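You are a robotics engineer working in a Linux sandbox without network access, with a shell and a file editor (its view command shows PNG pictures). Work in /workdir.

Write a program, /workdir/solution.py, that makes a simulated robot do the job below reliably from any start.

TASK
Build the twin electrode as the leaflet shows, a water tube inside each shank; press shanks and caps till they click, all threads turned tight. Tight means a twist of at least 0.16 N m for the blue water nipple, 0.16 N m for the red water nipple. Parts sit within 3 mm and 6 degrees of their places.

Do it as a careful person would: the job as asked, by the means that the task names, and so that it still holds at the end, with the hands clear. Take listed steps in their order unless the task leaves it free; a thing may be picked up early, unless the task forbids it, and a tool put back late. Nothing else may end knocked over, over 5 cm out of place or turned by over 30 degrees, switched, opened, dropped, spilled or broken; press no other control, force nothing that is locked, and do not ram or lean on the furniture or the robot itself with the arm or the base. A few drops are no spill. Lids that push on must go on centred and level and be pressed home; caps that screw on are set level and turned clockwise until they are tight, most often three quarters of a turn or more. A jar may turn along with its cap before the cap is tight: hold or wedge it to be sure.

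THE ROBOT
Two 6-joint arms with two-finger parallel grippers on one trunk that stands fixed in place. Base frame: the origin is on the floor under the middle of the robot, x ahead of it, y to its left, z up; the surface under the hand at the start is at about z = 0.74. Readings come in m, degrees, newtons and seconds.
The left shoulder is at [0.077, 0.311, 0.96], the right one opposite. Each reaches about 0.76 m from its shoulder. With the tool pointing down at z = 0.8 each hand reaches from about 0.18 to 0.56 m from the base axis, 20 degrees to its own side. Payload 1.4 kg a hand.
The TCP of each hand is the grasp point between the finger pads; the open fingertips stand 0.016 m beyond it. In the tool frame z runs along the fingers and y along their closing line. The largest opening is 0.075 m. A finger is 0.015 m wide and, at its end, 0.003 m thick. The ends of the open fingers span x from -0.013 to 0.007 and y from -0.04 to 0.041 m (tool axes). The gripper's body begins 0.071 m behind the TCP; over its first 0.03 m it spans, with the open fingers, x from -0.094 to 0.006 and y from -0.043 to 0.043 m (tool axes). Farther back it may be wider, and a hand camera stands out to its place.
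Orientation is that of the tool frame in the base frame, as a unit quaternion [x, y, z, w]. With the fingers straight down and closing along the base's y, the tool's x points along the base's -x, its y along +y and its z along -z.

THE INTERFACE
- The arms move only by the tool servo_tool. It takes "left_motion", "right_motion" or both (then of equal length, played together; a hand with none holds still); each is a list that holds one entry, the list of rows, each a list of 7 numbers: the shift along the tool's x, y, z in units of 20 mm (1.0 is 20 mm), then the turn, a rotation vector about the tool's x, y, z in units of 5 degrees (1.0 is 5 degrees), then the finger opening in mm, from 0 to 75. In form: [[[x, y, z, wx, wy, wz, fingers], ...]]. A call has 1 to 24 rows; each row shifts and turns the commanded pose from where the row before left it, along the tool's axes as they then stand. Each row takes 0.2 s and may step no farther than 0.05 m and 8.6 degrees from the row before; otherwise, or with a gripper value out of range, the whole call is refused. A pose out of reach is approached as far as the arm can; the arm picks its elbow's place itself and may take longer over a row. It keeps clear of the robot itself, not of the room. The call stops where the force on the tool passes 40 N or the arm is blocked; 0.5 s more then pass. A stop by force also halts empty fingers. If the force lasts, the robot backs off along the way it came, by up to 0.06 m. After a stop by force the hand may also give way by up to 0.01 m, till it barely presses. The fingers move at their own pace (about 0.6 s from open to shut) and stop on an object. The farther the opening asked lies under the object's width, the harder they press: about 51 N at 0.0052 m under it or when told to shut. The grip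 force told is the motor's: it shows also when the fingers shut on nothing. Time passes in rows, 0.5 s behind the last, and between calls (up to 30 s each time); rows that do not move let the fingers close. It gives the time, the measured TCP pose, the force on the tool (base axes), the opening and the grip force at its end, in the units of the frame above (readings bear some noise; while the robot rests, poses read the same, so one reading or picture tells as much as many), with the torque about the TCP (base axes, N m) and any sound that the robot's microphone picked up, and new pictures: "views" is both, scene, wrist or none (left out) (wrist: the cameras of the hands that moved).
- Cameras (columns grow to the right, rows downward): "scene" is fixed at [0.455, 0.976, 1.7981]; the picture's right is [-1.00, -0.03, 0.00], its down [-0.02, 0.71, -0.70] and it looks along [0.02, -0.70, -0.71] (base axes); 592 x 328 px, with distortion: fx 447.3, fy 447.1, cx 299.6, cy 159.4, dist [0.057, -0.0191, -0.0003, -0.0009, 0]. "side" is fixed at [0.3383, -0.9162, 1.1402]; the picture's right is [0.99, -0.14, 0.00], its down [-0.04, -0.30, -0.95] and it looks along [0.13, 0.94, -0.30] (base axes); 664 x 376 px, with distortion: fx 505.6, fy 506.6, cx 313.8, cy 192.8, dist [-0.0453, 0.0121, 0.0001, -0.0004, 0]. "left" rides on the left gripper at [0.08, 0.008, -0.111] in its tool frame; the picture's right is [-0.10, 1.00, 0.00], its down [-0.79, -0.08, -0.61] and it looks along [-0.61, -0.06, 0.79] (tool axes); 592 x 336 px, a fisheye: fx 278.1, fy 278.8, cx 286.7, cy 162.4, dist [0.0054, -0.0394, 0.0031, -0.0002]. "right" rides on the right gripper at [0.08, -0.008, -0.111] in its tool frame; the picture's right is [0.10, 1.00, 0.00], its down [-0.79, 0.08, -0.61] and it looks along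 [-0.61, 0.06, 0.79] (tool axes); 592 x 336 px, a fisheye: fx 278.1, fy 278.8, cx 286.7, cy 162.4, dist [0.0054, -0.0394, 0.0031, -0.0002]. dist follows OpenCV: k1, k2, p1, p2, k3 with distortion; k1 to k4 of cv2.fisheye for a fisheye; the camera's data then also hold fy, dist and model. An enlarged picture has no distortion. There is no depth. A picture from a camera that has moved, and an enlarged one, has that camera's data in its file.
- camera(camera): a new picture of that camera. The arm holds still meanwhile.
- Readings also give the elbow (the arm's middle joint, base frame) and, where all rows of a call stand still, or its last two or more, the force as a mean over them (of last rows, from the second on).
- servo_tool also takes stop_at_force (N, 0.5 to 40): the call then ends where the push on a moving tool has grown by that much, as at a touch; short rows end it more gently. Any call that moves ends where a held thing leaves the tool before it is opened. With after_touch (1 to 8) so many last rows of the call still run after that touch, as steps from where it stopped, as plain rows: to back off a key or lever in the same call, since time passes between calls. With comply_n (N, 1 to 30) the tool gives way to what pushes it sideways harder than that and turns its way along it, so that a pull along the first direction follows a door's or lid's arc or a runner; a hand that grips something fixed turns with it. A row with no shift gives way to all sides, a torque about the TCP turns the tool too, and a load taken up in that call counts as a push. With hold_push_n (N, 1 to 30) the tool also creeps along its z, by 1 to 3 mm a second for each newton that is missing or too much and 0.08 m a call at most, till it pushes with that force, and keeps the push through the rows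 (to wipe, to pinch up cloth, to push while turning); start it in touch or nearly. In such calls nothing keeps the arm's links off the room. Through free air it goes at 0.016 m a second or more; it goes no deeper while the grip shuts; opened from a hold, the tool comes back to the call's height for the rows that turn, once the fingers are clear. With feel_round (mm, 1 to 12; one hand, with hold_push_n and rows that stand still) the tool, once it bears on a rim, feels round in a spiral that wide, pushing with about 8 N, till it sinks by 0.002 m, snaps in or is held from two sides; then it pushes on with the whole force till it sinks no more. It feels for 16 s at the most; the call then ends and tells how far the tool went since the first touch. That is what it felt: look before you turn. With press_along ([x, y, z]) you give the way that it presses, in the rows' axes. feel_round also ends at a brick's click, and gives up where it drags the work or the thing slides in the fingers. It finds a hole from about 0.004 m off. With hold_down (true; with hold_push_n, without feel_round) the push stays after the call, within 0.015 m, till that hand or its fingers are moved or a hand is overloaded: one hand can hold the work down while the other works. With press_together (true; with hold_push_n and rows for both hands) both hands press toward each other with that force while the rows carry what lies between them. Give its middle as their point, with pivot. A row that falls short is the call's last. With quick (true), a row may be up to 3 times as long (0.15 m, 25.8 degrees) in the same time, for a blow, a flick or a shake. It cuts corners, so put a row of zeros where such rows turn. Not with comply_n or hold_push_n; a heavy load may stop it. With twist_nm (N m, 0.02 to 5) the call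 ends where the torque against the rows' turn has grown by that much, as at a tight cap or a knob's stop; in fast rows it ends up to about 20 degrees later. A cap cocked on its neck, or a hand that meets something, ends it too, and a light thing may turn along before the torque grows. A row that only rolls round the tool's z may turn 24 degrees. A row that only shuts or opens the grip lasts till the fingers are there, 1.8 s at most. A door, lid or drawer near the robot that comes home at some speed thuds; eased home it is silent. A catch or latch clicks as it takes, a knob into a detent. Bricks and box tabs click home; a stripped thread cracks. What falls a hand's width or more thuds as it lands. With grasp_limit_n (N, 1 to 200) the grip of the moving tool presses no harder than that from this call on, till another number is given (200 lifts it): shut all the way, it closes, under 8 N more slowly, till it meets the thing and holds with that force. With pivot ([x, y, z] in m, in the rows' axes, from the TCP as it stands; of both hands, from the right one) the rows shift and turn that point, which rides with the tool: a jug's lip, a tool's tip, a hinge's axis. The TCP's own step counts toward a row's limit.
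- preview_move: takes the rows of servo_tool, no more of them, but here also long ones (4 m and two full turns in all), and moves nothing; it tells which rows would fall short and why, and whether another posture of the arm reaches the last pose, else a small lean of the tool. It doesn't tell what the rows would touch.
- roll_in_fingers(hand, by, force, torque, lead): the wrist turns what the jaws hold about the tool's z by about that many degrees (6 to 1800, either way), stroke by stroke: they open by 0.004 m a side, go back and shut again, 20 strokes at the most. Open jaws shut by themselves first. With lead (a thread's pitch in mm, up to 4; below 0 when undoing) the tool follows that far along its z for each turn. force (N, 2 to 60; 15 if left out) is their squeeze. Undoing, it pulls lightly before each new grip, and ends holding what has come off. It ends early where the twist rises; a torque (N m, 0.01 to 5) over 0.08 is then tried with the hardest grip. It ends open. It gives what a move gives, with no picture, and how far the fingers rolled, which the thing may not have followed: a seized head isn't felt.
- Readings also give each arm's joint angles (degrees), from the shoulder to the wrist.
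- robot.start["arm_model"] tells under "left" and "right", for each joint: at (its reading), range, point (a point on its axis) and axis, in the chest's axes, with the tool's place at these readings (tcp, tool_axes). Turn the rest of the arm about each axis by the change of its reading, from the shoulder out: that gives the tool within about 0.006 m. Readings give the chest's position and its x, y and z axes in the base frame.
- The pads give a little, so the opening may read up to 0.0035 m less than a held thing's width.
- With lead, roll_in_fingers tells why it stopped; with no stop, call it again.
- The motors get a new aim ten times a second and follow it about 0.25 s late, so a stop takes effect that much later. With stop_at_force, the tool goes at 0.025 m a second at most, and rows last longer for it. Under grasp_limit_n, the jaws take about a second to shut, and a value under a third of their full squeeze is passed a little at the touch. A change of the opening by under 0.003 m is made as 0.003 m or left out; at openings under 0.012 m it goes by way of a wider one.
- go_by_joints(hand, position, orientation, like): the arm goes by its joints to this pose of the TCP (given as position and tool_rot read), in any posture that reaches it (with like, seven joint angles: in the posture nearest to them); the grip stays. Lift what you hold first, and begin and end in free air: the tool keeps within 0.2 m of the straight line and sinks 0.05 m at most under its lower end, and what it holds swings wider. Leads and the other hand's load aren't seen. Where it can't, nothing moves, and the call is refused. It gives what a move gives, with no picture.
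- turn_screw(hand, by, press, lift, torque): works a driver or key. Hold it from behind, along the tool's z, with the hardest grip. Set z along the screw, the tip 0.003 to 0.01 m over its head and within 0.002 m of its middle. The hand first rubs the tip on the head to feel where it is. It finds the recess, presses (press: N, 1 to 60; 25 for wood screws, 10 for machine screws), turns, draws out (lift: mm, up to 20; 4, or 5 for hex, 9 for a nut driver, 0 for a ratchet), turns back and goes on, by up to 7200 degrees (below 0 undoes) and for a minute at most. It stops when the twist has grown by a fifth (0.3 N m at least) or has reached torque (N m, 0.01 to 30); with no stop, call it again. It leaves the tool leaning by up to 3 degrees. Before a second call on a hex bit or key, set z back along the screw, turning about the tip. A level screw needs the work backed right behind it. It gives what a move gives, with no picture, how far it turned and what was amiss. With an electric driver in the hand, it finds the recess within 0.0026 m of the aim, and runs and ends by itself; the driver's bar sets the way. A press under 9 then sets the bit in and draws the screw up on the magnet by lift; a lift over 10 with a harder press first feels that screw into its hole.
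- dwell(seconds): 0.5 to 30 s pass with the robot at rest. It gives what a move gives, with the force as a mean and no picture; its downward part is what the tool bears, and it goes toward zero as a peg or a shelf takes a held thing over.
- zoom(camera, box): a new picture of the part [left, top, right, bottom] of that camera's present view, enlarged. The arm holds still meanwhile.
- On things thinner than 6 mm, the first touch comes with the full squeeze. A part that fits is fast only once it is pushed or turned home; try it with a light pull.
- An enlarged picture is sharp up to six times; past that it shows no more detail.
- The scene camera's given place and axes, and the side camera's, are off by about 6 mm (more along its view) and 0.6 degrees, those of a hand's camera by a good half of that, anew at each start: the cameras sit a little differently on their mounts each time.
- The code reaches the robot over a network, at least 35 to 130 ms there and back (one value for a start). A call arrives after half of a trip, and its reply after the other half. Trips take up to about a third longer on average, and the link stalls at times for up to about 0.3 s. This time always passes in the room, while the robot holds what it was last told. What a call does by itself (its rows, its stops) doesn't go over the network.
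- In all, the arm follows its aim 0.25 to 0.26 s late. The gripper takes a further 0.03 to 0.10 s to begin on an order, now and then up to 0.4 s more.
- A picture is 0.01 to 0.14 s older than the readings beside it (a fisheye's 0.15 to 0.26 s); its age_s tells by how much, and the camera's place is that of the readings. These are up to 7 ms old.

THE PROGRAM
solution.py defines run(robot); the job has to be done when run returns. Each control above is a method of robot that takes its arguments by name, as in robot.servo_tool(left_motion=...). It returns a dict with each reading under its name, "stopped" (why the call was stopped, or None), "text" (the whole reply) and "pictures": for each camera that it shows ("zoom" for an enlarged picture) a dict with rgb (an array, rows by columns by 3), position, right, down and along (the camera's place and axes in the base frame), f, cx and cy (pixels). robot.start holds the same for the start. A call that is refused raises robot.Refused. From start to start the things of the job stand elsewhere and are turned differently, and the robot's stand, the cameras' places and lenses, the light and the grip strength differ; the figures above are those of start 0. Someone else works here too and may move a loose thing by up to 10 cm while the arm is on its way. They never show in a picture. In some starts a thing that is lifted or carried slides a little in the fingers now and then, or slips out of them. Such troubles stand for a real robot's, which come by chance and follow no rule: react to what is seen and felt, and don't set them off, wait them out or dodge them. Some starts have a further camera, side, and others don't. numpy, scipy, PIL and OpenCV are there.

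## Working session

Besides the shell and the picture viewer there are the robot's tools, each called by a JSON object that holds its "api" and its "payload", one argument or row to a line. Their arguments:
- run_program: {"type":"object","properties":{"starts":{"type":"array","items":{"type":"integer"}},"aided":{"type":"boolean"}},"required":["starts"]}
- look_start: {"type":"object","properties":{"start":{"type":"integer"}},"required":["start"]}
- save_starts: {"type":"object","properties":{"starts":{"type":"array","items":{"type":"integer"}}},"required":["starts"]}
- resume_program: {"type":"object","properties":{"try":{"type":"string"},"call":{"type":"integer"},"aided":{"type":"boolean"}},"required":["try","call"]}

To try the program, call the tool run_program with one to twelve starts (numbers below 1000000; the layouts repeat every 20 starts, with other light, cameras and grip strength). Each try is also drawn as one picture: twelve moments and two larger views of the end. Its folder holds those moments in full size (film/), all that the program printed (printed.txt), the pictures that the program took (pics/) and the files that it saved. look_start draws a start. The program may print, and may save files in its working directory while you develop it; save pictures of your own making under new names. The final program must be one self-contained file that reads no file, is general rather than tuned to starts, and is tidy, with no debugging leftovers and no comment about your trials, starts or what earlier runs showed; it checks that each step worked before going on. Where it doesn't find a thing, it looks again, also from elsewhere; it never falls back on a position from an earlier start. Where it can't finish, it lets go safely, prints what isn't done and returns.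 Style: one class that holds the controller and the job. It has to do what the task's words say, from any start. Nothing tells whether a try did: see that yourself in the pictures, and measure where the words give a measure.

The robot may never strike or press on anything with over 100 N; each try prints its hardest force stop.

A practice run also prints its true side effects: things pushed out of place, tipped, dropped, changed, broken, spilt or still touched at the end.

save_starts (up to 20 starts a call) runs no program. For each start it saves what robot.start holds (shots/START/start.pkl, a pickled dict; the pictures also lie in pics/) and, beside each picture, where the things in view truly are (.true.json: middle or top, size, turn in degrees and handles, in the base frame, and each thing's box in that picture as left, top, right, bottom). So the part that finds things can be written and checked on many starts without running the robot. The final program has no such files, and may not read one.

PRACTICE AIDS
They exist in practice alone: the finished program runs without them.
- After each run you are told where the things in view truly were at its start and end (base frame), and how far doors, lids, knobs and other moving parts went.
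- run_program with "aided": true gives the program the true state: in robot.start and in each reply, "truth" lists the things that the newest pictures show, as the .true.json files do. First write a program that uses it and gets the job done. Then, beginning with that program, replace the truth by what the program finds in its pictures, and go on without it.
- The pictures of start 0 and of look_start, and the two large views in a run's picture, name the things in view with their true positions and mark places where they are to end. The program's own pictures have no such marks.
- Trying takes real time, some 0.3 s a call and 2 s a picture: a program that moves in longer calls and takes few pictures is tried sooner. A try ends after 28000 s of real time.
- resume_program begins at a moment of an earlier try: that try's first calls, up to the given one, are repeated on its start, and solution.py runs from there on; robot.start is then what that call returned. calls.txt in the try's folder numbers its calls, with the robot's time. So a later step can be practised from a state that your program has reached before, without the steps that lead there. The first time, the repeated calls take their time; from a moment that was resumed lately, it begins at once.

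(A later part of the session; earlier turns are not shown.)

```bash
cd /workdir; ls; wc -l src/*.py dev/*.py
```

```text
dev
pics
runs
shots
solution.py
src
start0
   149 src/00_head.py
   100 src/05_shapes.py
   230 src/10_motion.py
   208 src/20_see.py
   131 src/25_calibrate.py
   140 src/30_find.py
   138 src/40_plan.py
   184 src/50_handle.py
     3 src/90_run.py
    67 dev/base_exp.py
     8 dev/build.py
    14 dev/cal1.py
    30 dev/cal2.py
    36 dev/cal3.py
     7 dev/cal3f.py
    38 dev/col.py
    29 dev/common.py
    11 dev/data.py
    86 dev/debug.py
    31 dev/det.py
     7 dev/ed.py
    48 dev/fing.py
    19 dev/fric.py
    15 dev/fric2.py
    30 dev/gauge.py
    34 dev/gauge2.py
    34 dev/hand.py
    22 dev/hgeo.py
    19 dev/hgeo2.py
    18 dev/hgeo3.py
    14 dev/holder0.py
    21 dev/kin0.py
    25 dev/lay.py
    39 dev/off.py
    53 dev/pgeo.py
    22 dev/pv.py
    21 dev/recal.py
    15 dev/sheet.py
    15 dev/t1.py
    24 dev/tail_data.py
    19 dev/tail_fine.py
    18 dev/tail_x.py
    10 dev/tile.py
   100 dev/vis1.py
  2282 total
```

```bash
cd /workdir; cat src/00_head.py src/05_shapes.py
```

```text
"""Builds the twin electrode with two soft arms, guided by their cameras.

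Lengths are in mm and angles in degrees. The world frame is the base frame, moved up to the table top.
A pose is a 4 x 4 matrix. A part's frame has its origin in the middle of its lower end and z along its axis.
"""
import itertools
import math
from types import SimpleNamespace as Record

import cv2
import numpy as np
from scipy.optimize import least_squares
from scipy.spatial import ConvexHull
from scipy.spatial.transform import Rotation

RAD = math.pi / 180
TABLE = np.array([0.0, 0.0, 740.0])
HANDS = ('left', 'right')

# The arm: for each joint its place in the frame of the joint before, and its axis.
SHOULDERS = {'left': (60, 300, 220), 'right': (60, -300, 220)}
JOINTS = (((0, 0, 0), 2), ((20, 0, 0), 1), ((0, 0, 264), 1), ((-60, 0, 245), 1), ((0, 0, 74), 0), ((0, 0, 0), 2))
TCP = np.array([44.0, 0.0, 166.3])
LOWEST = np.array([-120, -60, 24, -83, -83, -113])
HIGHEST = np.array([120, 110, 168, 83, 83, 113])
STIFFNESS = np.array([75, 75, 80, 14, 14, 14]) * 1000 * RAD     # N mm per degree
SHAKE = np.array([0.6, 1, -1, 1, 1, 1])       # a way to shake the joints that moves the TCP little

TILTS = (-58, -50, -42, -34, -20, -10, 0, 10, 18, 26, 34, 42, 48, 53, 57, 63, 70, 80, 90)      # of a grip, to a part's axis
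APPROACH = 40.0         # the straight way along the fingers, to a part and away from it

# The holder, in its own frame: x away from the robot, y toward the blue end.
HOLDER_TOP = 52.0
HOLES = {'blue': 90.0, 'long': 33.0, 'short': -33.0, 'red': -90.0}

# Each colour as a few shades: mean and spread of log(R/G), log(B/G) and log(G), taken relative to the green table.
SHADES = {
    'table': (((0.02, 0.01, -0.1), (0.05, 0.04, 0.3)), ((0.04, 0.01, -0.6), (0.07, 0.05, 0.35))),
    'red': (((1.25, 0.02, -0.85), (0.35, 0.11, 0.45)), ((1.75, -0.3, -1.65), (0.35, 0.18, 0.4))),
    'blue': (((-0.35, 0.73, -0.75), (0.2, 0.18, 0.4)), ((-0.05, 0.7, -0.2), (0.12, 0.14, 0.3))),
    'brass': (((0.5, -0.45, -0.4), (0.12, 0.18, 0.75)), ((0.27, -0.57, -0.6), (0.11, 0.2, 0.35)),
              ((0.75, -0.85, -0.5), (0.13, 0.3, 0.35))),
    'copper': (((0.58, 0.06, -0.3), (0.09, 0.05, 0.4)), ((0.3, -0.08, -0.6), (0.15, 0.07, 0.3)),
               ((0.4, 0.13, 0.3), (0.09, 0.05, 0.25)), ((0.85, -0.08, -1.1), (0.25, 0.1, 0.6))),
    'bronze': (((0.8, -0.25, -0.2), (0.09, 0.08, 0.25)), ((0.7, -0.35, -0.7), (0.25, 0.12, 0.3)),
               ((0.52, -0.06, 0.1), (0.16, 0.11, 0.35))),
    'white': (((0.34, 0.18, 0.2), (0.05, 0.04, 0.35)), ((0.23, 0.09, -0.4), (0.07, 0.05, 0.5))),
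    'black': (((0.36, 0.25, -0.9), (0.05, 0.05, 0.35)), ((0.1, 0.08, -1.5), (0.17, 0.11, 0.45)),
              ((0.32, 0.2, -0.4), (0.05, 0.04, 0.3))),
}


def pose(shift=(0, 0, 0), turn=(0, 0, 0)):
    """The pose with this place and this rotation vector."""
    matrix = np.eye(4)
    matrix[:3, :3] = cv2.Rodrigues(np.array(turn, float) * RAD)[0]
    matrix[:3, 3] = shift
    return matrix


def inverse(matrix):
    result = np.eye(4)
    result[:3, :3] = matrix[:3, :3].T
    result[:3, 3] = -matrix[:3, 3] @ matrix[:3, :3]
    return result


def apply(matrix, points):
    return np.asarray(points, float) @ matrix[:3, :3].T + matrix[:3, 3]


def turn_of(matrix):
    return Rotation.from_matrix(matrix[:3, :3]).as_rotvec() / RAD


def about(point, shift=(0, 0, 0), turn=(0, 0, 0)):
    """The motion that turns about a point and then shifts."""
    return pose(np.add(point, shift), turn) @ pose(np.negative(point))


def leaning(place, heading, tilt):
    """The tool pose whose fingers point down, swung by tilt toward heading, with the camera underneath."""
    return pose(place, (0, 0, heading)) @ pose(turn=(0, 180 - tilt, 0))


def euler(axes, *angles):
    """The rotations about some moving axes for all combinations of their angles, as poses."""
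    turns = Rotation.from_euler(axes, list(itertools.product(*angles)), degrees=True).as_matrix()
    poses = np.tile(np.eye(4), (len(turns), 1, 1))
    poses[:, :3, :3] = turns
    return poses


def bearing(vector):
    return math.atan2(vector[1], vector[0]) / RAD


def unit(vector):
    return vector / (np.linalg.norm(vector, axis=-1, keepdims=True) + 1e-12)


def ring(radius, z, y=0.0, sides=32):
    angle = np.arange(sides) * 2 * np.pi / sides
    return np.c_[radius * np.cos(angle), y + radius * np.sin(angle), np.full(sides, z)]


def turned(*profile, sides=32):
    """The corners of a convex body of revolution, from (height, radius) pairs."""
    return np.vstack([ring(radius, z, sides=sides) for z, radius in profile])


def box(xs, ys, zs, chamfer=0.0):
    cut = np.array([chamfer, -chamfer])
    return np.array([*itertools.product(xs + cut, ys, zs), *itertools.product(xs, ys + cut, zs)], float)


def solid(pieces, marks=(), spacing=2.0):
    """A shape made of convex (colour, corners) pieces, with their planes and with points along all edges.

    marks are (closed line, normal) pairs: rims of holes and borders of labels on the faces.
    """
    planes, lines = [], []
    for index, (_, corners) in enumerate(pieces):
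        hull = ConvexHull(corners)
        planes.append(np.unique(hull.equations.round(5), axis=0))
        normal = hull.equations[:, :3]
        for face, corner in zip(*np.nonzero(hull.neighbors > np.arange(len(normal))[:, None])):
            other = hull.neighbors[face, corner]
            cosine = normal[face] @ normal[other]
            if cosine < 0.9999:
                ends = corners[np.delete(hull.simplices[face], corner)]
                lines.append([*ends[0], *ends[1], *normal[face], *normal[other], cosine < 0.6, index])
    for loop, normal in marks:
        lines += [[*a, *b, *normal, *normal, True, -1] for a, b in zip(loop, np.roll(loop, 1, axis=0))]
    lines = np.array(lines, float)
    counts = np.ceil(np.linalg.norm(lines[:, 3:6] - lines[:, :3], axis=1) / spacing).astype(int)
    share = np.concatenate([(np.arange(count) + 0.5) / count for count in counts])[:, None]
    lines = np.repeat(lines, counts, axis=0)
    points = lines[:, :3] * (1 - share) + lines[:, 3:6] * share
    corners = np.vstack([corners for _, corners in pieces])
    centre = (corners.min(0) + corners.max(0)) / 2
    skin = np.vstack([corners, points])
    skin = skin[np.unique(np.round(skin / (2 * spacing)), axis=0, return_index=True)[1]]
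    return Record(pieces=pieces, planes=np.vstack(planes), starts=np.cumsum([0] + [len(p) for p in planes[:-1]]),
                  points=points, tangents=unit(lines[:, 3:6] - lines[:, :3]), normals=lines[:, 6:12].reshape(-1, 2, 3),
                  crease=lines[:, 12] > 0, piece=lines[:, 13].astype(int), sharp=np.ones(len(points), bool), skin=skin,
                  spare=0.0, centre=centre, radius=np.linalg.norm(corners - centre, axis=1).max())


class TwinElectrode:
    """The controller of both arms and the job that they do."""

    # ------------------------------------------------------------------ what is known beforehand

    def __init__(self, robot):
        self.robot = robot
        self.cameras = {name: Record(name=name, lens=picture, mount=self.given_pose(picture), error=np.zeros(6),
                                     tcps=[])
                        for name, picture in robot.start['pictures'].items()}
        self.arms = {name: Record(name=name, offsets=np.zeros(6), sag=np.zeros(6), opening=75.0, load=None)
                     for name in HANDS}
        self.read(robot.start)
        for arm in self.arms.values():
            arm.aim = arm.reading
            camera = self.cameras[arm.name]
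            camera.mount = inverse(arm.reading) @ camera.mount
        self.hand_shapes = {}
        self.holder = Record(name='holder', shape=self.holder_shape(), pose=None)
        trunk = [('dark', box((0, 162), (-425, 425), (45, 125))), ('dark', box((0, 112), (-355, 355), (125, 400)))]
        self.trunk = Record(name='trunk', shape=solid(trunk, spacing=10), pose=pose())
        block = solid([('black', box((-25, 25), (-75, 75), (0, 21), 4))], spacing=3)
        self.blocks = [Record(name='block', kind='block', model='block', shape=block, colour='black', area=7500,
                              width=30, tilts=(0,), pose=None, quality=0.0, state='loose') for _ in range(2)]
        self.parts = self.part_list()
        self.sightings = []

    @staticmethod
    def holder_shape():
        up, front = (0, 0, 1), (-1, 0, 0)
        marks = [(ring(6.3 if abs(y) > 50 else 9.0, HOLDER_TOP, y), up) for y in HOLES.values()]
        marks += [(ring(radius, HOLDER_TOP, HOLES['blue']), up) for radius in (14.2, 18.0)]
        marks += [(np.array([(-30, y - 18, 30.7), (-30, y + 18, 30.7), (-30, y + 18, 44.7), (-30, y - 18, 44.7)]),
                   front) for y in HOLES.values()]
        pieces = [('orange', box((-30, 30), (-115, 115), (12, HOLDER_TOP), 4)),
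                  ('steel', box((-45, 45), (-139, 139), (0, 12)))]
        pieces += [('steel', turned((12, 6.2), (17, 6.2), sides=12) + (x, y, 0)) for x in (-34, 34) for y in (-128, 128)]
        shape = solid(pieces, marks, spacing=3)
        shape.sharp = shape.piece < 2
        return shape

    @staticmethod
    def part_list():
        """The twelve loose parts in the leaflet's order.

        tilts: the ways it can rest on the table. width and hold: diameter and height of the place to grip.
        gates and seat: the heights of its lower end where it has to pass into or over something, and at home.
        """
        def add(name, kind, pieces, bores, **facts):
            length = max(corners[:, 2].max() for _, corners in pieces)
            shape = solid(pieces, [(ring(radius, length * end), (0, 0, 2 * end - 1)) for end, radius in bores])
            shape.sharp = shape.piece != (1 if kind == 'shank' else len(pieces))
            parts.append(Record(name=name, kind=kind, hole=name.split()[0], shape=shape, length=length,
                                model=kind if kind in ('sleeve', 'cap') else name, colour=pieces[len(pieces) // 2][0],
                                area=length * facts['width'], pose=None, quality=0.0, state='loose', **facts))

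        parts, sizes = [], (('long', 98), ('short', 74))
        for colour in ('blue', 'red'):
            add(f'{colour} water nipple', 'nipple',
                [('brass', turned((0, 4.9), (2.2, 5.6), (10, 5.6))), (colour, turned((10, 12.6), (24, 12.6))),
                 ('brass', turned((24, 5.2), (38.3, 5.2), (40, 4.1)))],
                [], tilts=(90, 117, 55), width=26, hold=19, depth=10, gates=(52,), seat=42)
        for colour in ('blue', 'red'):
            add(f'{colour} dust cap', 'dust cap', [(colour, turned((0, 9), (19, 9), (20, 8)))],
                [], tilts=(0, 90), width=18, hold=14, depth=8, gates=(82,), seat=66)
        for size, length in sizes:
            add(f'{size} water tube', 'tube', [('brass', turned((0, 4), (length - 4, 4)))],
                [], tilts=(90,), width=8, hold=length - 20, depth=4, gates=(36,), seat=20)
        for size, length in sizes:
            add(f'{size} shank', 'shank',
                [('copper', turned((0, 7.3), (1, 8.2), (15, 8.8))), ('copper', turned((15, 13.2), (27, 13.2))),
                 ('copper', turned((27, 9.6), (length - 10, 9.6), (length - 9, 8.6))),
                 ('copper', turned((length - 9, 5.5), (length, 5.2)))],
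                [], tilts=(93,), width=19.2, hold=46, depth=6, gates=(length + 16, 52), seat=37)
        for size, length in sizes:
            add(f'{size} shank\'s sleeve', 'sleeve', [('white', turned((0, 14), (24, 14)))],
                [(0, 10.4), (1, 10.4)], tilts=(0, 90), width=28, hold=16, depth=8, gates=(length + 37,), seat=64)
        for size, length in sizes:
            add(f'{size} shank\'s welding cap', 'cap',
                [('bronze', turned((0, 8), (13.5, 8), (16, 7.1), (18, 5.6), (20, 3)))],
                [], tilts=(90, 0), width=16, hold=10, depth=10, gates=(length + 37,), seat=length + 28)
        return parts

    def hand_shape(self, opening):
        """The gripper with its camera, in the tool frame."""
        opening = round(opening)
        if opening not in self.hand_shapes:
            # Cuts across a finger: z, then its span in x, then its span in y beyond half the opening.
            cuts = ((16, (-6, 5.7), (0, 2.8)), (-12, (-28.2, 6.6), (0, 7)), (-33, (-46, 6.6), (1.6, 15.7)),
                    (-56, (-92, 6.6), (2, 25)), (-66, (-92, 6.6), (2, 25)))
            pieces = [np.array([(x, side * (opening / 2 + y), z) for z, xs, ys in pair for x in xs for y in ys])
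                      for pair in zip(cuts, cuts[1:]) for side in (-1, 1)]
            pieces += [box((-100, 9), (-49, 49), (-90, -58)), turned((-200, 36), (-88, 36), sides=8) + (-44, 0, 0),
                       box((-15, 66), (-14, 14), (-132, -112)), box((74, 99), (-20, 20), (-134, -108))]
            shape = solid([('dark', corners) for corners in pieces], spacing=3)
            shape.sharp = (shape.points[:, 2] > -32) & (np.abs(shape.points[:, 2] + 12) > 0.1)
            shape.spare = np.clip(shape.skin[:, 2], 0, 6)
            self.hand_shapes[opening] = shape
        return self.hand_shapes[opening]
```

```bash
cd /workdir; cat src/10_motion.py
```

```text
    # ------------------------------------------------------------------ kinematics

    @staticmethod
    def frames(arm, angles):
        """The frames of the six joints and of the tool."""
        frame, chain = pose(SHOULDERS[arm.name]), []
        for (shift, axis), angle in zip(JOINTS, angles):
            frame = frame @ pose(shift, np.eye(3)[axis] * angle)
            chain.append(frame)
        return chain + [frame @ pose(TCP)]

    def tool_at(self, arm, angles):
        return self.frames(arm, angles)[-1]

    @staticmethod
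    def angles_for(arm, tool):
        """The joint angles for one or many tool poses; the elbow is straight where a pose lies too far away."""
        x, y, z = (tool[..., :3, 3] - tool[..., :3, :3] @ TCP - SHOULDERS[arm.name]).T
        swing = np.arctan2(y, x)
        cos, sin = np.cos(swing), np.sin(swing)
        across = cos * tool[..., 1, :].T - sin * tool[..., 0, :].T
        pitch = np.arctan2(cos * tool[..., 0, 2] + sin * tool[..., 1, 2], tool[..., 2, 2]) % (2 * np.pi)
        out, up = np.hypot(x, y) - 20 - 74 * np.sin(pitch), z - 74 * np.cos(pitch)
        upper, fore = 264, math.hypot(60, 245)
        bend = np.arccos(np.clip((out ** 2 + up ** 2 - upper ** 2 - fore ** 2) / (2 * upper * fore), -1, 1))
        shoulder = np.arctan2(out, up) - np.arctan2(fore * np.sin(bend), upper + fore * np.cos(bend))
        elbow = bend + math.atan2(60, 245)
        return np.array([swing, shoulder, elbow, pitch - shoulder - elbow, -np.arcsin(np.clip(across[2], -1, 1)),
                         np.arctan2(across[0], across[1])]).T / RAD

    def slack(self, arm, tool):
        """How many degrees the joints stay inside their ranges at one or many true tool poses."""
        angles = self.angles_for(arm, tool)
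        read = angles - arm.offsets
        return np.minimum(np.minimum(angles, read) - LOWEST, HIGHEST - np.maximum(angles, read)).min(axis=-1)

    # ------------------------------------------------------------------ moving

    def read(self, reply):
        """Takes in the readings of a reply."""
        self.reply = reply
        for name, arm in self.arms.items():
            arm.reading = pose(np.multiply(reply[name + '_position'], 1000) - TABLE)
            arm.reading[:3, :3] = Rotation.from_quat(reply[name + '_tool_rot']).as_matrix()
            arm.angles = self.angles_for(arm, arm.reading) + arm.offsets
            arm.pose = self.tool_at(arm, arm.angles)
            arm.width = reply[name + '_width'] * 1000
            arm.force, arm.moment = (np.array(reply[name + key]) for key in ('_ft_force', '_moment'))
            if arm.load:
                arm.load.pose = arm.pose @ arm.load.in_hand

    def send(self, arm, targets, **options):
        """Steps the tool through poses given as the robot reads them. Returns why it stopped early, or None."""
        for first in range(0, len(targets), 24):
            rows = []
            for target in targets[first:first + 24]:
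                step = inverse(arm.aim) @ target
                rows.append([*(step[:3, 3] / 20).tolist(), *(turn_of(step) / 5).tolist(), float(arm.opening)])
                arm.aim = target
            self.read(self.robot.servo_tool(**{arm.name + '_motion': [rows]}, views='none', **options))
            stop = self.reply['stopped'] or next((key for key in self.reply if 'out of reach' in key), None)
            if stop:
                arm.aim = arm.reading
                return stop
        return None

    def move(self, arm, targets, **options):
        """Like send, for a way that must not end early."""
        stop = self.send(arm, targets, **options)
        if stop:
            raise RuntimeError(f'the {arm.name} arm was stopped: {stop}')

    @staticmethod
    def between(start, end, stride, swing=8.0):
        """Poses along the straight way from start to end, without start."""
        shift, turn = end[:3, 3] - start[:3, 3], turn_of(inverse(start) @ end)
        count = math.ceil(max(np.linalg.norm(shift) / stride, np.linalg.norm(turn) / swing, 1))
        return [pose(shift * k / count) @ start @ pose(turn=turn * k / count) for k in range(1, count + 1)]

    def glide(self, arm, tool, stride=10.0, **options):
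        """Moves the tool straight to a true pose."""
        aim = self.tool_at(arm, self.angles_for(arm, tool) - arm.offsets + arm.sag)
        self.move(arm, self.between(arm.aim, aim, stride), **options)

    def settle(self, arm, tool, tolerance=0.5, tries=5):
        """Moves to a true pose nearby. A fading shake frees the joints from friction; what they miss is added."""
        goal = self.angles_for(arm, tool)
        for _ in range(tries):
            aim = goal - arm.offsets + arm.sag
            way = self.between(arm.aim, self.tool_at(arm, aim), 6)[:-1]
            way += [self.tool_at(arm, aim + SHAKE * size) for size in (0.5, -0.45, 0.4, -0.3, 0.2, -0.1, 0, 0)]
            self.move(arm, way)
            miss = arm.pose[:3, 3] - tool[:3, 3]
            if np.linalg.norm(miss * (1, 1, 0.5)) < tolerance:
                break
            arm.sag = arm.sag + 0.7 * (goal - arm.angles)

    def grip(self, arm, opening, **options):
        """Sets the fingers and waits until they are there."""
        arm.opening = min(75.0, opening)
        self.move(arm, [arm.aim] * 2, **options)

    def sweep(self, arm, start, end, stride=40.0, swing=8.0):
        """Joint angles along the way on which all joints turn evenly from start to end, without start."""
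        count = 1
        while True:
            way = np.linspace(start, end, count + 1)
            tools = [self.tool_at(arm, angles) for angles in way]
            steps = [inverse(a) @ b for a, b in zip(tools, tools[1:])]
            over = max(max(np.linalg.norm(step[:3, 3]) / stride, np.linalg.norm(turn_of(step)) / swing) for step in steps)
            if over <= 1:
                return list(way[1:])
            count = math.ceil(count * over)

    def raised(self, arm, tool, height):
        """Joint angles with the tool at least this high, and drawn in as far as that needs."""
        inward = unit(np.r_[np.subtract(SHOULDERS[arm.name], tool[:3, 3])[:2], 0])
        for pull in (0, 20, 50, 100, -50, -100):
            lifted = pose(inward * pull + (0, 0, max(0, height - tool[2, 3]))) @ tool
            if self.slack(arm, lifted) > -2:
                return self.angles_for(arm, lifted)
        return self.angles_for(arm, tool)

    def route(self, arm, tool):
        """The corners of a low way to a true pose that keeps clear of everything, or None."""
        start, end = arm.angles, self.angles_for(arm, tool)
        room = self.obstacles(arm)
        opening = max(arm.width, arm.opening)

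        def free(angles):
            return self.clearance(room, self.tool_at(arm, angles), opening, arm.load, arm)

        ends = [(self.tool_at(arm, angles)[:3, 3], free(angles) - 2) for angles in (start, end)]

        def passable(a, b):
            for angles in self.sweep(arm, a, b, 12, 5):
                place = self.tool_at(arm, angles)[:3, 3]
                if free(angles) < min([18] + [gap + 0.15 * np.linalg.norm(place - at) for at, gap in ends]):
                    return False
            return True

        if passable(start, end):
            return [end]
        home = self.angles_for(arm, self.rest_pose(arm))
        for detour, height in itertools.product(([], [home]), (70, 110, 150, 190, 230, 280)):
            corners = [start, self.raised(arm, arm.pose, height), *detour, self.raised(arm, tool, height), end]
            if all(passable(a, b) for a, b in zip(corners, corners[1:])):
                return corners[1:]
        return None

    def travel(self, arm, tool):
        """Takes the tool to a true pose, round whatever is in the way; the other arm makes room if it must."""
        other = self.other(arm)
        corners = self.route(arm, tool) if self.apart(arm, tool, self.arm_balls(other, other.angles)) > 10 else None
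        if corners is None and not self.resting(other):
            self.rest(other)
            corners = self.route(arm, tool)
        if corners is None:
            raise RuntimeError(f'the {arm.name} arm finds no free way')
        angles, targets = self.angles_for(arm, arm.aim), []
        for corner in corners:
            targets += [self.tool_at(arm, step) for step in self.sweep(arm, angles, corner - arm.offsets)]
            angles = corner - arm.offsets
        arm.sag = np.zeros(6)
        self.move(arm, targets)

    def other(self, arm):
        return self.arms[HANDS[arm.name == 'left']]

    @staticmethod
    def rest_pose(arm):
        side = 1 if arm.name == 'left' else -1
        return leaning((250, side * 370, 260), side * 20, 0)

    def resting(self, arm):
        return np.linalg.norm(arm.pose[:3, 3] - self.rest_pose(arm)[:3, 3]) < 30

    def rest(self, arm):
        if not self.resting(arm):
            self.travel(arm, self.rest_pose(arm))

    # ------------------------------------------------------------------ keeping clear

    def things(self):
        """All things whose place is known."""
        return [thing for thing in (self.holder, self.trunk, *self.blocks, *self.parts) if thing.pose is not None]

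    def arm_balls(self, arm, angles):
        """Balls (x, y, z, radius) that enclose the arm from the elbow to the fingertips."""
        chain = self.frames(arm, angles)
        balls = [(2, (0, 0, 0), 55), (2, (-55, 0, 70), 45), (2, (-60, 0, 150), 45), (3, (0, 0, 0), 55),
                 (4, (0, 0, 0), 45), (4, (-65, 0, 0), 48), (6, (-44, 0, -125), 40), (6, (-44, 0, -65), 72),
                 (6, (-12, 0, -15), 48), (6, (30, 0, -120), 22), (6, (87, 0, -120), 28)]
        return np.array([[*apply(chain[link], centre), radius] for link, centre, radius in balls])

    def obstacles(self, arm, without=()):
        """What an arm has to keep clear of."""
        things = [thing for thing in self.things() if thing is not arm.load and not any(thing is t for t in without)]
        other = self.other(arm)
        return Record(points=np.vstack([apply(thing.pose, thing.shape.skin) for thing in things]),
                      large=[(inverse(thing.pose), thing.shape) for thing in things if thing.shape.radius > 60],
                      balls=self.arm_balls(other, other.angles))

    @staticmethod
    def distance(shape, points):
        """About how far the nearest of some points lies outside a shape, up to 40."""
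        points = points[np.linalg.norm(points - shape.centre, axis=1) < shape.radius + 40]
        if not len(points):
            return 40.0
        heights = points @ shape.planes[:, :3].T + shape.planes[:, 3]
        return min(40.0, np.maximum.reduceat(heights, shape.starts, axis=1).min())

    def gap(self, room, shape, place):
        """How near a shape at a pose comes to the table and the obstacles."""
        skin = apply(place, shape.skin)
        return min((skin[:, 2] + shape.spare).min(), self.distance(shape, apply(inverse(place), room.points)),
                   *(self.distance(large, apply(back, skin)) for back, large in room.large))

    def clearance(self, room, tool, opening, load=None, arm=None):
        """How near the hand comes to anything; with load also the held part, with arm also to the other arm."""
        gap = self.gap(room, self.hand_shape(opening), tool)
        if load:
            gap = min(gap, self.gap(room, load.shape, tool @ load.in_hand))
        return min(gap, self.apart(arm, tool, room.balls)) if arm else gap

    def apart(self, arm, tool, others):
        """How near an arm with its tool at a pose comes to the balls of the other arm."""
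        balls = self.arm_balls(arm, self.angles_for(arm, tool))
        return (np.linalg.norm(balls[:, None, :3] - others[:, :3], axis=2) - balls[:, 3:] - others[:, 3]).min() - 10
```

```bash
cd /workdir; cat src/20_see.py src/25_calibrate.py
```

```text
    # ------------------------------------------------------------------ pictures

    @staticmethod
    def given_pose(picture):
        left, _, right = np.linalg.svd(np.array([picture['right'], picture['down'], picture['along']], float).T)
        given = pose(np.multiply(picture['position'], 1000) - TABLE)
        given[:3, :3] = left @ right
        return given

    def camera_pose(self, name, tool=None):
        """Where a camera truly is; for a hand's camera, with the tool at this pose or as it stands."""
        camera = self.cameras[name]
        if tool is None:
            tool = self.arms[name].pose if name in HANDS else pose()
        return tool @ camera.mount @ pose(camera.error[:3], camera.error[3:])

    def through_lens(self, name, points):
        """The pixels of a camera's plain picture for points in its frame."""
        lens = self.cameras[name].lens
        matrix = np.array([[lens['f'], 0, lens['cx']], [0, lens.get('fy', lens['f']), lens['cy']], [0, 0, 1.0]])
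        project = cv2.fisheye.projectPoints if lens.get('model') == 'fisheye' else cv2.projectPoints
        terms = np.array(lens.get('dist', np.zeros(4)), float)
        return project(np.array(points, float).reshape(-1, 1, 3), np.zeros(3), np.zeros(3), matrix, terms)[0][:, 0]

    def look(self, name, target, radius):
        """An enlarged picture of the ball with this radius round a target."""
        point = apply(inverse(self.camera_pose(name)), target)
        point[2] = max(point[2], 0.3 * np.linalg.norm(point))
        lens = self.cameras[name].lens
        size = np.array(lens['rgb'].shape[1::-1])
        half = max(lens['f'] * radius / np.linalg.norm(point), 50 if name in HANDS else size[1] / 12)
        half = min(half, size[1] / 2) * (np.ones(2) if name in HANDS else size / size[1])
        middle = np.clip(self.through_lens(name, point)[0], half, size - half)
        reply = self.robot.zoom(camera=name, box=[int(edge) for edge in (*(middle - half), *(middle + half))])
        return self.view_of(name, reply['pictures']['zoom'])

    def view_of(self, name, picture):
        """A picture with its camera's best known pose and with the hands as they stand in it."""
        angles = None
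        if name in HANDS:
            angles = self.angles_for(self.arms[name], self.given_pose(picture) @ inverse(self.cameras[name].mount))
        tools = {hand: self.tool_at(arm, angles + arm.offsets) if hand == name else arm.pose
                 for hand, arm in self.arms.items()}
        lab = cv2.cvtColor(picture['rgb'].astype(np.float32) / 255, cv2.COLOR_RGB2Lab) * np.float32([0.8, 1, 1])
        return Record(camera=name, rgb=picture['rgb'], lab=cv2.GaussianBlur(lab, (0, 0), 0.8), f=picture['f'],
                      centre=np.array([picture['cx'], picture['cy']]), angles=angles,
                      pose=self.camera_pose(name, tools.get(name)),
                      hands=[Record(shape=self.hand_shape(self.arms[hand].width), pose=tools[hand]) for hand in HANDS],
                      balls=np.vstack([self.arm_balls(arm, arm.angles)[:6] for arm in self.arms.values()]))

    @staticmethod
    def pixels(view, points):
        """Where points of the world lie in a view."""
        seen = apply(inverse(view.pose), points)
        return seen[..., :2] / np.maximum(seen[..., 2:], 1.0) * view.f + view.centre

    @staticmethod
    def on_level(view, pixels, height):
        """The points at a height that some pixels of a view show."""
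        flat = (np.asarray(pixels, float) - view.centre) / view.f
        rays = np.concatenate([flat, np.ones_like(flat[..., :1])], axis=-1) @ view.pose[:3, :3].T
        return view.pose[:3, 3] + rays * (height - view.pose[2, 3]) / np.minimum(rays[..., 2:], -1e-3)

    @staticmethod
    def behind(eye, points, thing, margin):
        """Which points a thing, grown by a margin, hides from an eye."""
        back, shape = inverse(thing.pose), thing.shape
        eye, points = apply(back, eye), apply(back, points)
        near = np.linalg.norm(np.cross(unit(points - eye), shape.centre - eye), axis=1) < shape.radius + margin + 1
        hidden = np.zeros(len(points), bool)
        if near.any():
            height = points[near] @ shape.planes[:, :3].T + shape.planes[:, 3] - margin
            rise = (eye - points[near]) @ shape.planes[:, :3].T
            crossing = -height / np.where(np.abs(rise) < 1e-9, 1e-9, rise)
            enters = np.maximum.reduceat(np.where(rise < 0, crossing, 0), shape.starts, axis=1)
            leaves = np.minimum.reduceat(np.where(rise < 0, 1, crossing), shape.starts, axis=1)
            hidden[near] = ((np.maximum(enters, 0) < leaves) & (leaves < 1)).any(axis=1)
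        return hidden

    def in_sight(self, eye, points, hands, balls, things):
        """Which points an eye sees past the hands, the arms and some things."""
        rays = points - eye
        along = np.clip((balls[:, :3] - eye) @ rays.T / (rays ** 2).sum(1), 0, 1)
        seen = (np.linalg.norm(eye + along[..., None] * rays - balls[:, None, :3], axis=2) > balls[:, 3:]).all(axis=0)
        for hand in hands:
            seen &= ~self.behind(eye, points, hand, 0.8)
        for thing in things:
            seen &= ~self.behind(eye, points, thing, -0.3)
        return seen

    def edges(self, view, thing):
        """The points of a thing's edges that a view shows, with their pixels and the normals there."""
        shape, eye = thing.shape, view.pose[:3, 3]
        facing = (shape.normals * (apply(inverse(thing.pose), eye) - shape.points)[:, None]).sum(2) > 0
        index = np.flatnonzero(shape.sharp & ((facing[:, 0] != facing[:, 1]) | shape.crease & facing.any(axis=1)))
        points = apply(thing.pose, shape.points[index])
        pixels = self.pixels(view, points)
        keep = ((pixels > 3) & (pixels < np.array(view.lab.shape[1::-1]) - 4)).all(axis=1)
        if keep.any():
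            hands, others = ([item for item in items if item is not thing] for items in (view.hands, self.things()))
            keep[keep] = self.in_sight(eye, points[keep], hands, view.balls, [thing] + others)
        index, points, pixels = index[keep], points[keep], pixels[keep]
        along = unit(self.pixels(view, points + 0.1 * shape.tangents[index] @ thing.pose[:3, :3].T) - pixels)
        return shape.points[index], pixels, along[:, ::-1] * (-1, 1)

    @staticmethod
    def search(view, pixels, normals, reach, turns, scales=(1,)):
        """Shifts and turns an outline to where the picture has most edges of the same directions."""
        step = 4 if reach > 30 else 2
        small = cv2.resize(view.lab, None, fx=1 / step, fy=1 / step, interpolation=cv2.INTER_AREA)
        dx, dy = (cv2.Sobel(small, cv2.CV_32F, *order) / 8 for order in ((1, 0), (0, 1)))
        xx, yy, xy = (dx * dx).sum(2), (dy * dy).sum(2), (dx * dy).sum(2)
        strength, direction = 1 - 3 / (np.sqrt(xx + yy) + 3), 0.5 * np.arctan2(2 * xy, xx - yy)
        span = int(reach / step)
        maps = [np.pad(cv2.GaussianBlur(strength * np.cos(direction - k * np.pi / 12) ** 8, (0, 0), 1.0), 2 * span + 1,
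                       constant_values=0.1) for k in range(12)]
        middle, best, found = pixels.mean(0), -1, pixels
        for turn, scale in itertools.product(turns, scales):
            moved = (pixels - middle) @ pose(turn=(0, 0, turn))[:2, :2].T * scale + middle
            bins = np.round((np.arctan2(normals[:, 1], normals[:, 0]) + turn * RAD) * 12 / np.pi).astype(int) % 12
            cells = np.clip(np.round((moved + 0.5) / step - 0.5), -span, np.add(small.shape[1::-1], span - 1))
            score = sum(maps[k][y:y + 2 * span + 1, x:x + 2 * span + 1]
                        for k, (x, y) in zip(bins, cells.astype(int) + span + 1))
            if score.max() > best:
                best = score.max()
                found = moved + step * (np.array(np.unravel_index(score.argmax(), score.shape))[::-1] - span)
        return found

    @staticmethod
    def match(view, pixels, normals, reach):
        """For each pixel the best edge within reach along its normal, and how clear that edge is (0 to 1)."""
        step = 0.5 if reach < 8 else 1.0
        offsets = np.arange(-reach - 1, reach + 1.01, step)
        line = pixels[:, None] + offsets[:, None] * normals[:, None]
        profile = sum(cv2.remap(view.lab, (line + side * normals[:, None, ::-1] * (1, -1)).astype(np.float32), None,
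                                cv2.INTER_LINEAR, borderMode=cv2.BORDER_REPLICATE) for side in (-1.5, 0, 1.5)) / 3
        slope = np.linalg.norm(profile[:, 2:] - profile[:, :-2], axis=2) / (2 * step)
        before, peak, after, offsets = slope[:, :-2], slope[:, 1:-1], slope[:, 2:], offsets[2:-2]
        merit = ((peak >= before) & (peak > after)) * peak / (peak + 3) * np.exp(-0.5 * (offsets / reach) ** 2)
        at = np.arange(len(pixels)), merit.argmax(1)
        curve = np.minimum(before[at] - 2 * peak[at] + after[at], -1e-6)
        shift = offsets[at[1]] + step * np.clip(0.5 * (before[at] - after[at]) / curve, -1, 1)
        return pixels + shift[:, None] * normals, (merit[at] > 0) * np.clip((peak[at] - 0.6) / 2.5, 0, 1)

    def adjust(self, loose, links):
        """Moves views and things, each held back by its spread, so that points come to lie on their pixel lines."""
        column = {id(item): slice(6 * k, 6 * k + 6) for k, item in enumerate(loose)}
        spread = np.concatenate([item.spread for item in loose])
        for _ in range(4):
            matrix, pull = np.diag(spread ** -2.0), np.concatenate([item.moved for item in loose]) / spread ** 2
            for view, thing, points, normals, targets, weights, scale in links:
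                relative = inverse(view.pose) @ thing.pose
                seen = apply(relative, points)
                flat = seen[:, :2] / seen[:, 2:]
                miss = ((flat * view.f + view.centre - targets) * normals).sum(1)
                slope = view.f / seen[:, 2:] * np.c_[normals, -(normals * flat).sum(1)]
                rows = np.zeros((len(points), len(spread)))
                if id(view) in column:
                    rows[:, column[id(view)]] = -np.c_[slope, np.cross(seen, slope) * RAD]
                if id(thing) in column:
                    local = slope @ relative[:3, :3]
                    rows[:, column[id(thing)]] = np.c_[local, np.cross(points - thing.shape.centre, local) * RAD]
                trust = weights / (scale * (1 + (miss / scale) ** 2)) ** 2
                matrix += rows.T @ (rows * trust[:, None])
                pull += rows.T @ (trust * miss)
            change = np.linalg.solve(matrix, pull)
            for item in loose:
                item.moved = item.moved - change[column[id(item)]]
                pivot = item.shape.centre if hasattr(item, 'shape') else np.zeros(3)
                item.pose = item.guess @ about(pivot, item.moved[:3], item.moved[3:])

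    @staticmethod
    def loosen(item, shift, turn):
        """Lets a view or a thing move from its present pose, by about so much along and about its own axes."""
        item.guess, item.moved = item.pose, np.zeros(6)
        item.spread = np.r_[np.ones(3) * shift, np.ones(3) * turn]
        return item

    def snap(self, loose, views, thing, reach, turns, scales=(1,)):
        """Brings a thing's outline roughly onto its picture in each view; reach is in mm."""
        links = []
        for view in views:
            points, pixels, normals = self.edges(view, thing)
            if len(points) >= 8:
                every = slice(None, None, 1 + len(points) // 200)
                points, pixels, normals = points[every], pixels[every], normals[every]
                span = reach * view.f / np.linalg.norm(apply(thing.pose, points.mean(0)) - view.pose[:3, 3])
                found = self.search(view, pixels, normals, min(span, 140), turns, scales)
                links += [(view, thing, points, np.tile(axis, (len(points), 1)), found, 8, 40) for axis in np.eye(2)]
        self.adjust(loose, links)

    def refine(self, loose, views, things, reaches=(10, 6, 4, 3, 2)):
        """Fits the things' edges to the pictures. Returns, by view and thing, the share of edge points that fit."""
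        shares = np.zeros((len(views), len(things)))
        for reach in reaches:
            links = []
            for at in np.ndindex(shares.shape):
                view, thing = views[at[0]], things[at[1]]
                points, pixels, normals = self.edges(view, thing)
                if len(points):
                    slop = 0.3 * view.f / np.linalg.norm(apply(thing.pose, points.mean(0)) - view.pose[:3, 3])
                    targets, weights = self.match(view, pixels, normals, reach + slop)
                    links.append((view, thing, points, normals, targets, weights, (reach + slop) / 2 + 0.3))
                    fits = np.abs(((targets - pixels) * normals).sum(1)) < 0.8 + slop
                    shares[at] = weights[fits].sum() / max(len(points), 12)
            self.adjust(loose, links)
        return shares

    # ------------------------------------------------------------------ the holder as a yardstick

    def viewpoint(self, arm, target, heading, dip, distance, off_axis=22):
        """The tool pose whose camera sees a target from a distance, looking along heading and dip (0 is down)."""
        tool = leaning((0, 0, 0), heading, dip - off_axis)
        eye = target - leaning((0, 0, 0), heading, dip)[:3, 2] * distance
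        return pose(eye - self.camera_pose(arm.name, tool)[:3, 3]) @ tool

    def outward(self, arm, place):
        """The heading from an arm's shoulder to a place."""
        return bearing(np.subtract(place, SHOULDERS[arm.name]))

    def find_holder(self):
        """Finds the orange block in a picture of a fixed camera."""
        for name in [name for name in self.cameras if name not in HANDS]:
            view = self.look(name, (450, 100, 0), 1000)
            grid = np.stack(np.meshgrid(np.arange(100, 900, 4), np.arange(-700, 800, 4), 46), axis=-1)[:, :, 0]
            plan = cv2.remap(view.lab, self.pixels(view, grid).astype(np.float32), None, cv2.INTER_LINEAR)
            orange = ((plan[..., 1] > 12) & (plan[..., 2] > 10)).astype(np.float32)
            x, y = np.mgrid[-160:161:4, -160:161:4][::-1]
            best, found = 0, None
            for yaw in range(-90, 90, 4):
                across = np.abs(x * math.cos(yaw * RAD) + y * math.sin(yaw * RAD))
                along = np.abs(y * math.cos(yaw * RAD) - x * math.sin(yaw * RAD))
                inner, outer = (across < 30) & (along < 115), (across < 55) & (along < 140)
                score = cv2.filter2D(orange, -1, np.float32(inner / inner.sum() - (outer & ~inner) / (outer & ~inner).sum()))
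                if score.max() > best:
                    best, found = score.max(), pose(grid.reshape(-1, 3)[score.argmax()] * (1, 1, 0), (0, 0, yaw))
            if best < 0.4:
                continue
            if found[:2, 0] @ found[:2, 3] < 0:
                found = found @ pose(turn=(0, 0, 180))
            self.holder.pose = found
            view = self.look(name, apply(found, (0, 0, 30)), 130)
            loose = [self.loosen(self.holder, (15, 15, 0.01), (0.01, 0.01, 5)), self.loosen(view, 3, 0.1)]
            self.snap(loose, [view], self.holder, 30, (-6, -3, 0, 3, 6))
            if self.refine(loose, [view], [self.holder], (12, 8, 5, 3, 2))[0, 0] > 0.4:
                return
        raise RuntimeError('the holder is not found')

    def sight_holder(self, name, reach):
        """Takes a picture of the holder and learns from it where the camera truly is."""
        view = self.look(name, apply(self.holder.pose, (0, 0, 30)), 150)
        guess, best, found = view.pose, 0, None
        for scale in (1, 0.95, 1.05):
            view.pose = guess
            loose = [self.loosen(view, 10, 3)]
            self.snap(loose, [view], self.holder, reach, (-6, -3, 0, 3, 6), (scale,))
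            self.snap(loose, [view], self.holder, 10, (-1, 0, 1), (0.98, 1, 1.02))
            share = self.refine(loose, [view], [self.holder], (16, 12, 8, 5, 3, 2))[0, 0]
            if share > best:
                best, found = share, view.pose
            if best > 0.75:
                break
        if best < 0.5:
            return None
        self.sightings.append(Record(camera=name, angles=view.angles, relative=inverse(self.holder.pose) @ found))
        if name in HANDS:
            view.pose = guess
            self.sight_fingers(view)
        self.calibrate()
        view.pose = self.holder.pose @ self.sightings[-1].relative
        return view

    def sight_fingers(self, view):
        """Learns from the outline of the open fingers where the TCP lies before the hand's camera."""
        hand, guess = view.hands[HANDS.index(view.camera)], view.pose
        for scale in (1, 0.97, 1.03, 0.94, 1.06):
            view.pose = guess
            loose = [self.loosen(view, 4, 0.3)]
            self.snap(loose, [view], hand, 9, (0,), (scale - 0.01, scale + 0.01))
            if len(self.edges(view, hand)[0]) > 90 and self.refine(loose, [view], [hand])[0, 0] > 0.7:
                self.cameras[view.camera].tcps.append(apply(inverse(view.pose), hand.pose[:3, 3]))
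                return

    def calibrate(self):
        """Finds the holder's pose, the joints' offsets and the cameras' errors that explain all sightings."""
        names = list(self.cameras)
        arms = list(self.arms.values())
        spread = np.r_[[100, 100, 30], [1.0, 1.0, 1.5, 2.5, 2.5, 2.5] * 2,
                       np.ravel([[3] * 3 + [0.35] * 3 if name in HANDS else [6] * 3 + [0.6] * 3 for name in names])]
        centre = self.holder.pose

        def misses(values):
            self.holder.pose = centre @ pose((*values[:2], 0), (0, 0, values[2]))
            for arm, offsets in zip(arms, values[3:15].reshape(2, 6)):
                arm.offsets = offsets.copy()
            for name, error in zip(names, values[15:].reshape(-1, 6)):
                self.cameras[name].error = error.copy()
            result = [values / spread]
            for sighting in self.sightings:
                arm = self.arms.get(sighting.camera)
                tool = self.tool_at(arm, sighting.angles + arm.offsets) if arm else None
                miss = inverse(self.holder.pose) @ self.camera_pose(sighting.camera, tool) @ inverse(sighting.relative)
                near = np.r_[miss[:3, 3] / 1.0, turn_of(miss) / 0.3] * (1.0 if arm else 0.5)
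                result.append(near / (1 + (near @ near) / 16) ** 0.25)
            for name in HANDS:
                if self.cameras[name].tcps:
                    tcp = inverse(self.camera_pose(name, pose()))[:3, 3]
                    result.append((tcp - np.median(self.cameras[name].tcps, axis=0)) / 0.4)
            return np.concatenate(result)

        values = np.r_[0, 0, 0, np.ravel([arm.offsets for arm in arms]),
                       np.ravel([self.cameras[name].error for name in names])]
        misses(least_squares(misses, values, x_scale=spread, ftol=1e-4, max_nfev=15).x)
        for arm in arms:
            arm.angles = self.angles_for(arm, arm.reading) + arm.offsets
            arm.pose = self.tool_at(arm, arm.angles)

    def calibrate_arm(self, arm):
        """Looks at the holder from several sides, to learn how the arm's readings differ from the truth."""
        target = apply(self.holder.pose, (0, 0, 30))
        outward = self.outward(arm, target)
        good = []
        for turn, dip in ((0, 50), (35, 40), (25, 72), (-25, 70), (-35, 40), (0, 25), (15, 55), (-15, 55)):
            for less, distance in itertools.product((1, 0.6, 0.3), (300, 340, 390, 450, 520, 600)):
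                tool = self.viewpoint(arm, target, outward + turn * less, dip, distance)
                if (tool[2, 3] > 150 and self.slack(arm, tool) > 2 and self.camera_pose(arm.name, tool)[2, 3] > 165
                        and self.clearance(self.obstacles(arm), tool, 75, arm=arm) > 35):
                    self.travel(arm, tool)
                    self.grip(arm, 75)
                    view = self.sight_holder(arm.name, 25 if len(good) > 1 else 70)
                    good += [view] if view else []
                    break
            if len(good) == 6:
                break
        if len(good) < 3:
            raise RuntimeError(f'the {arm.name} camera does not make out the holder')
        self.rest(arm)
        return good
```

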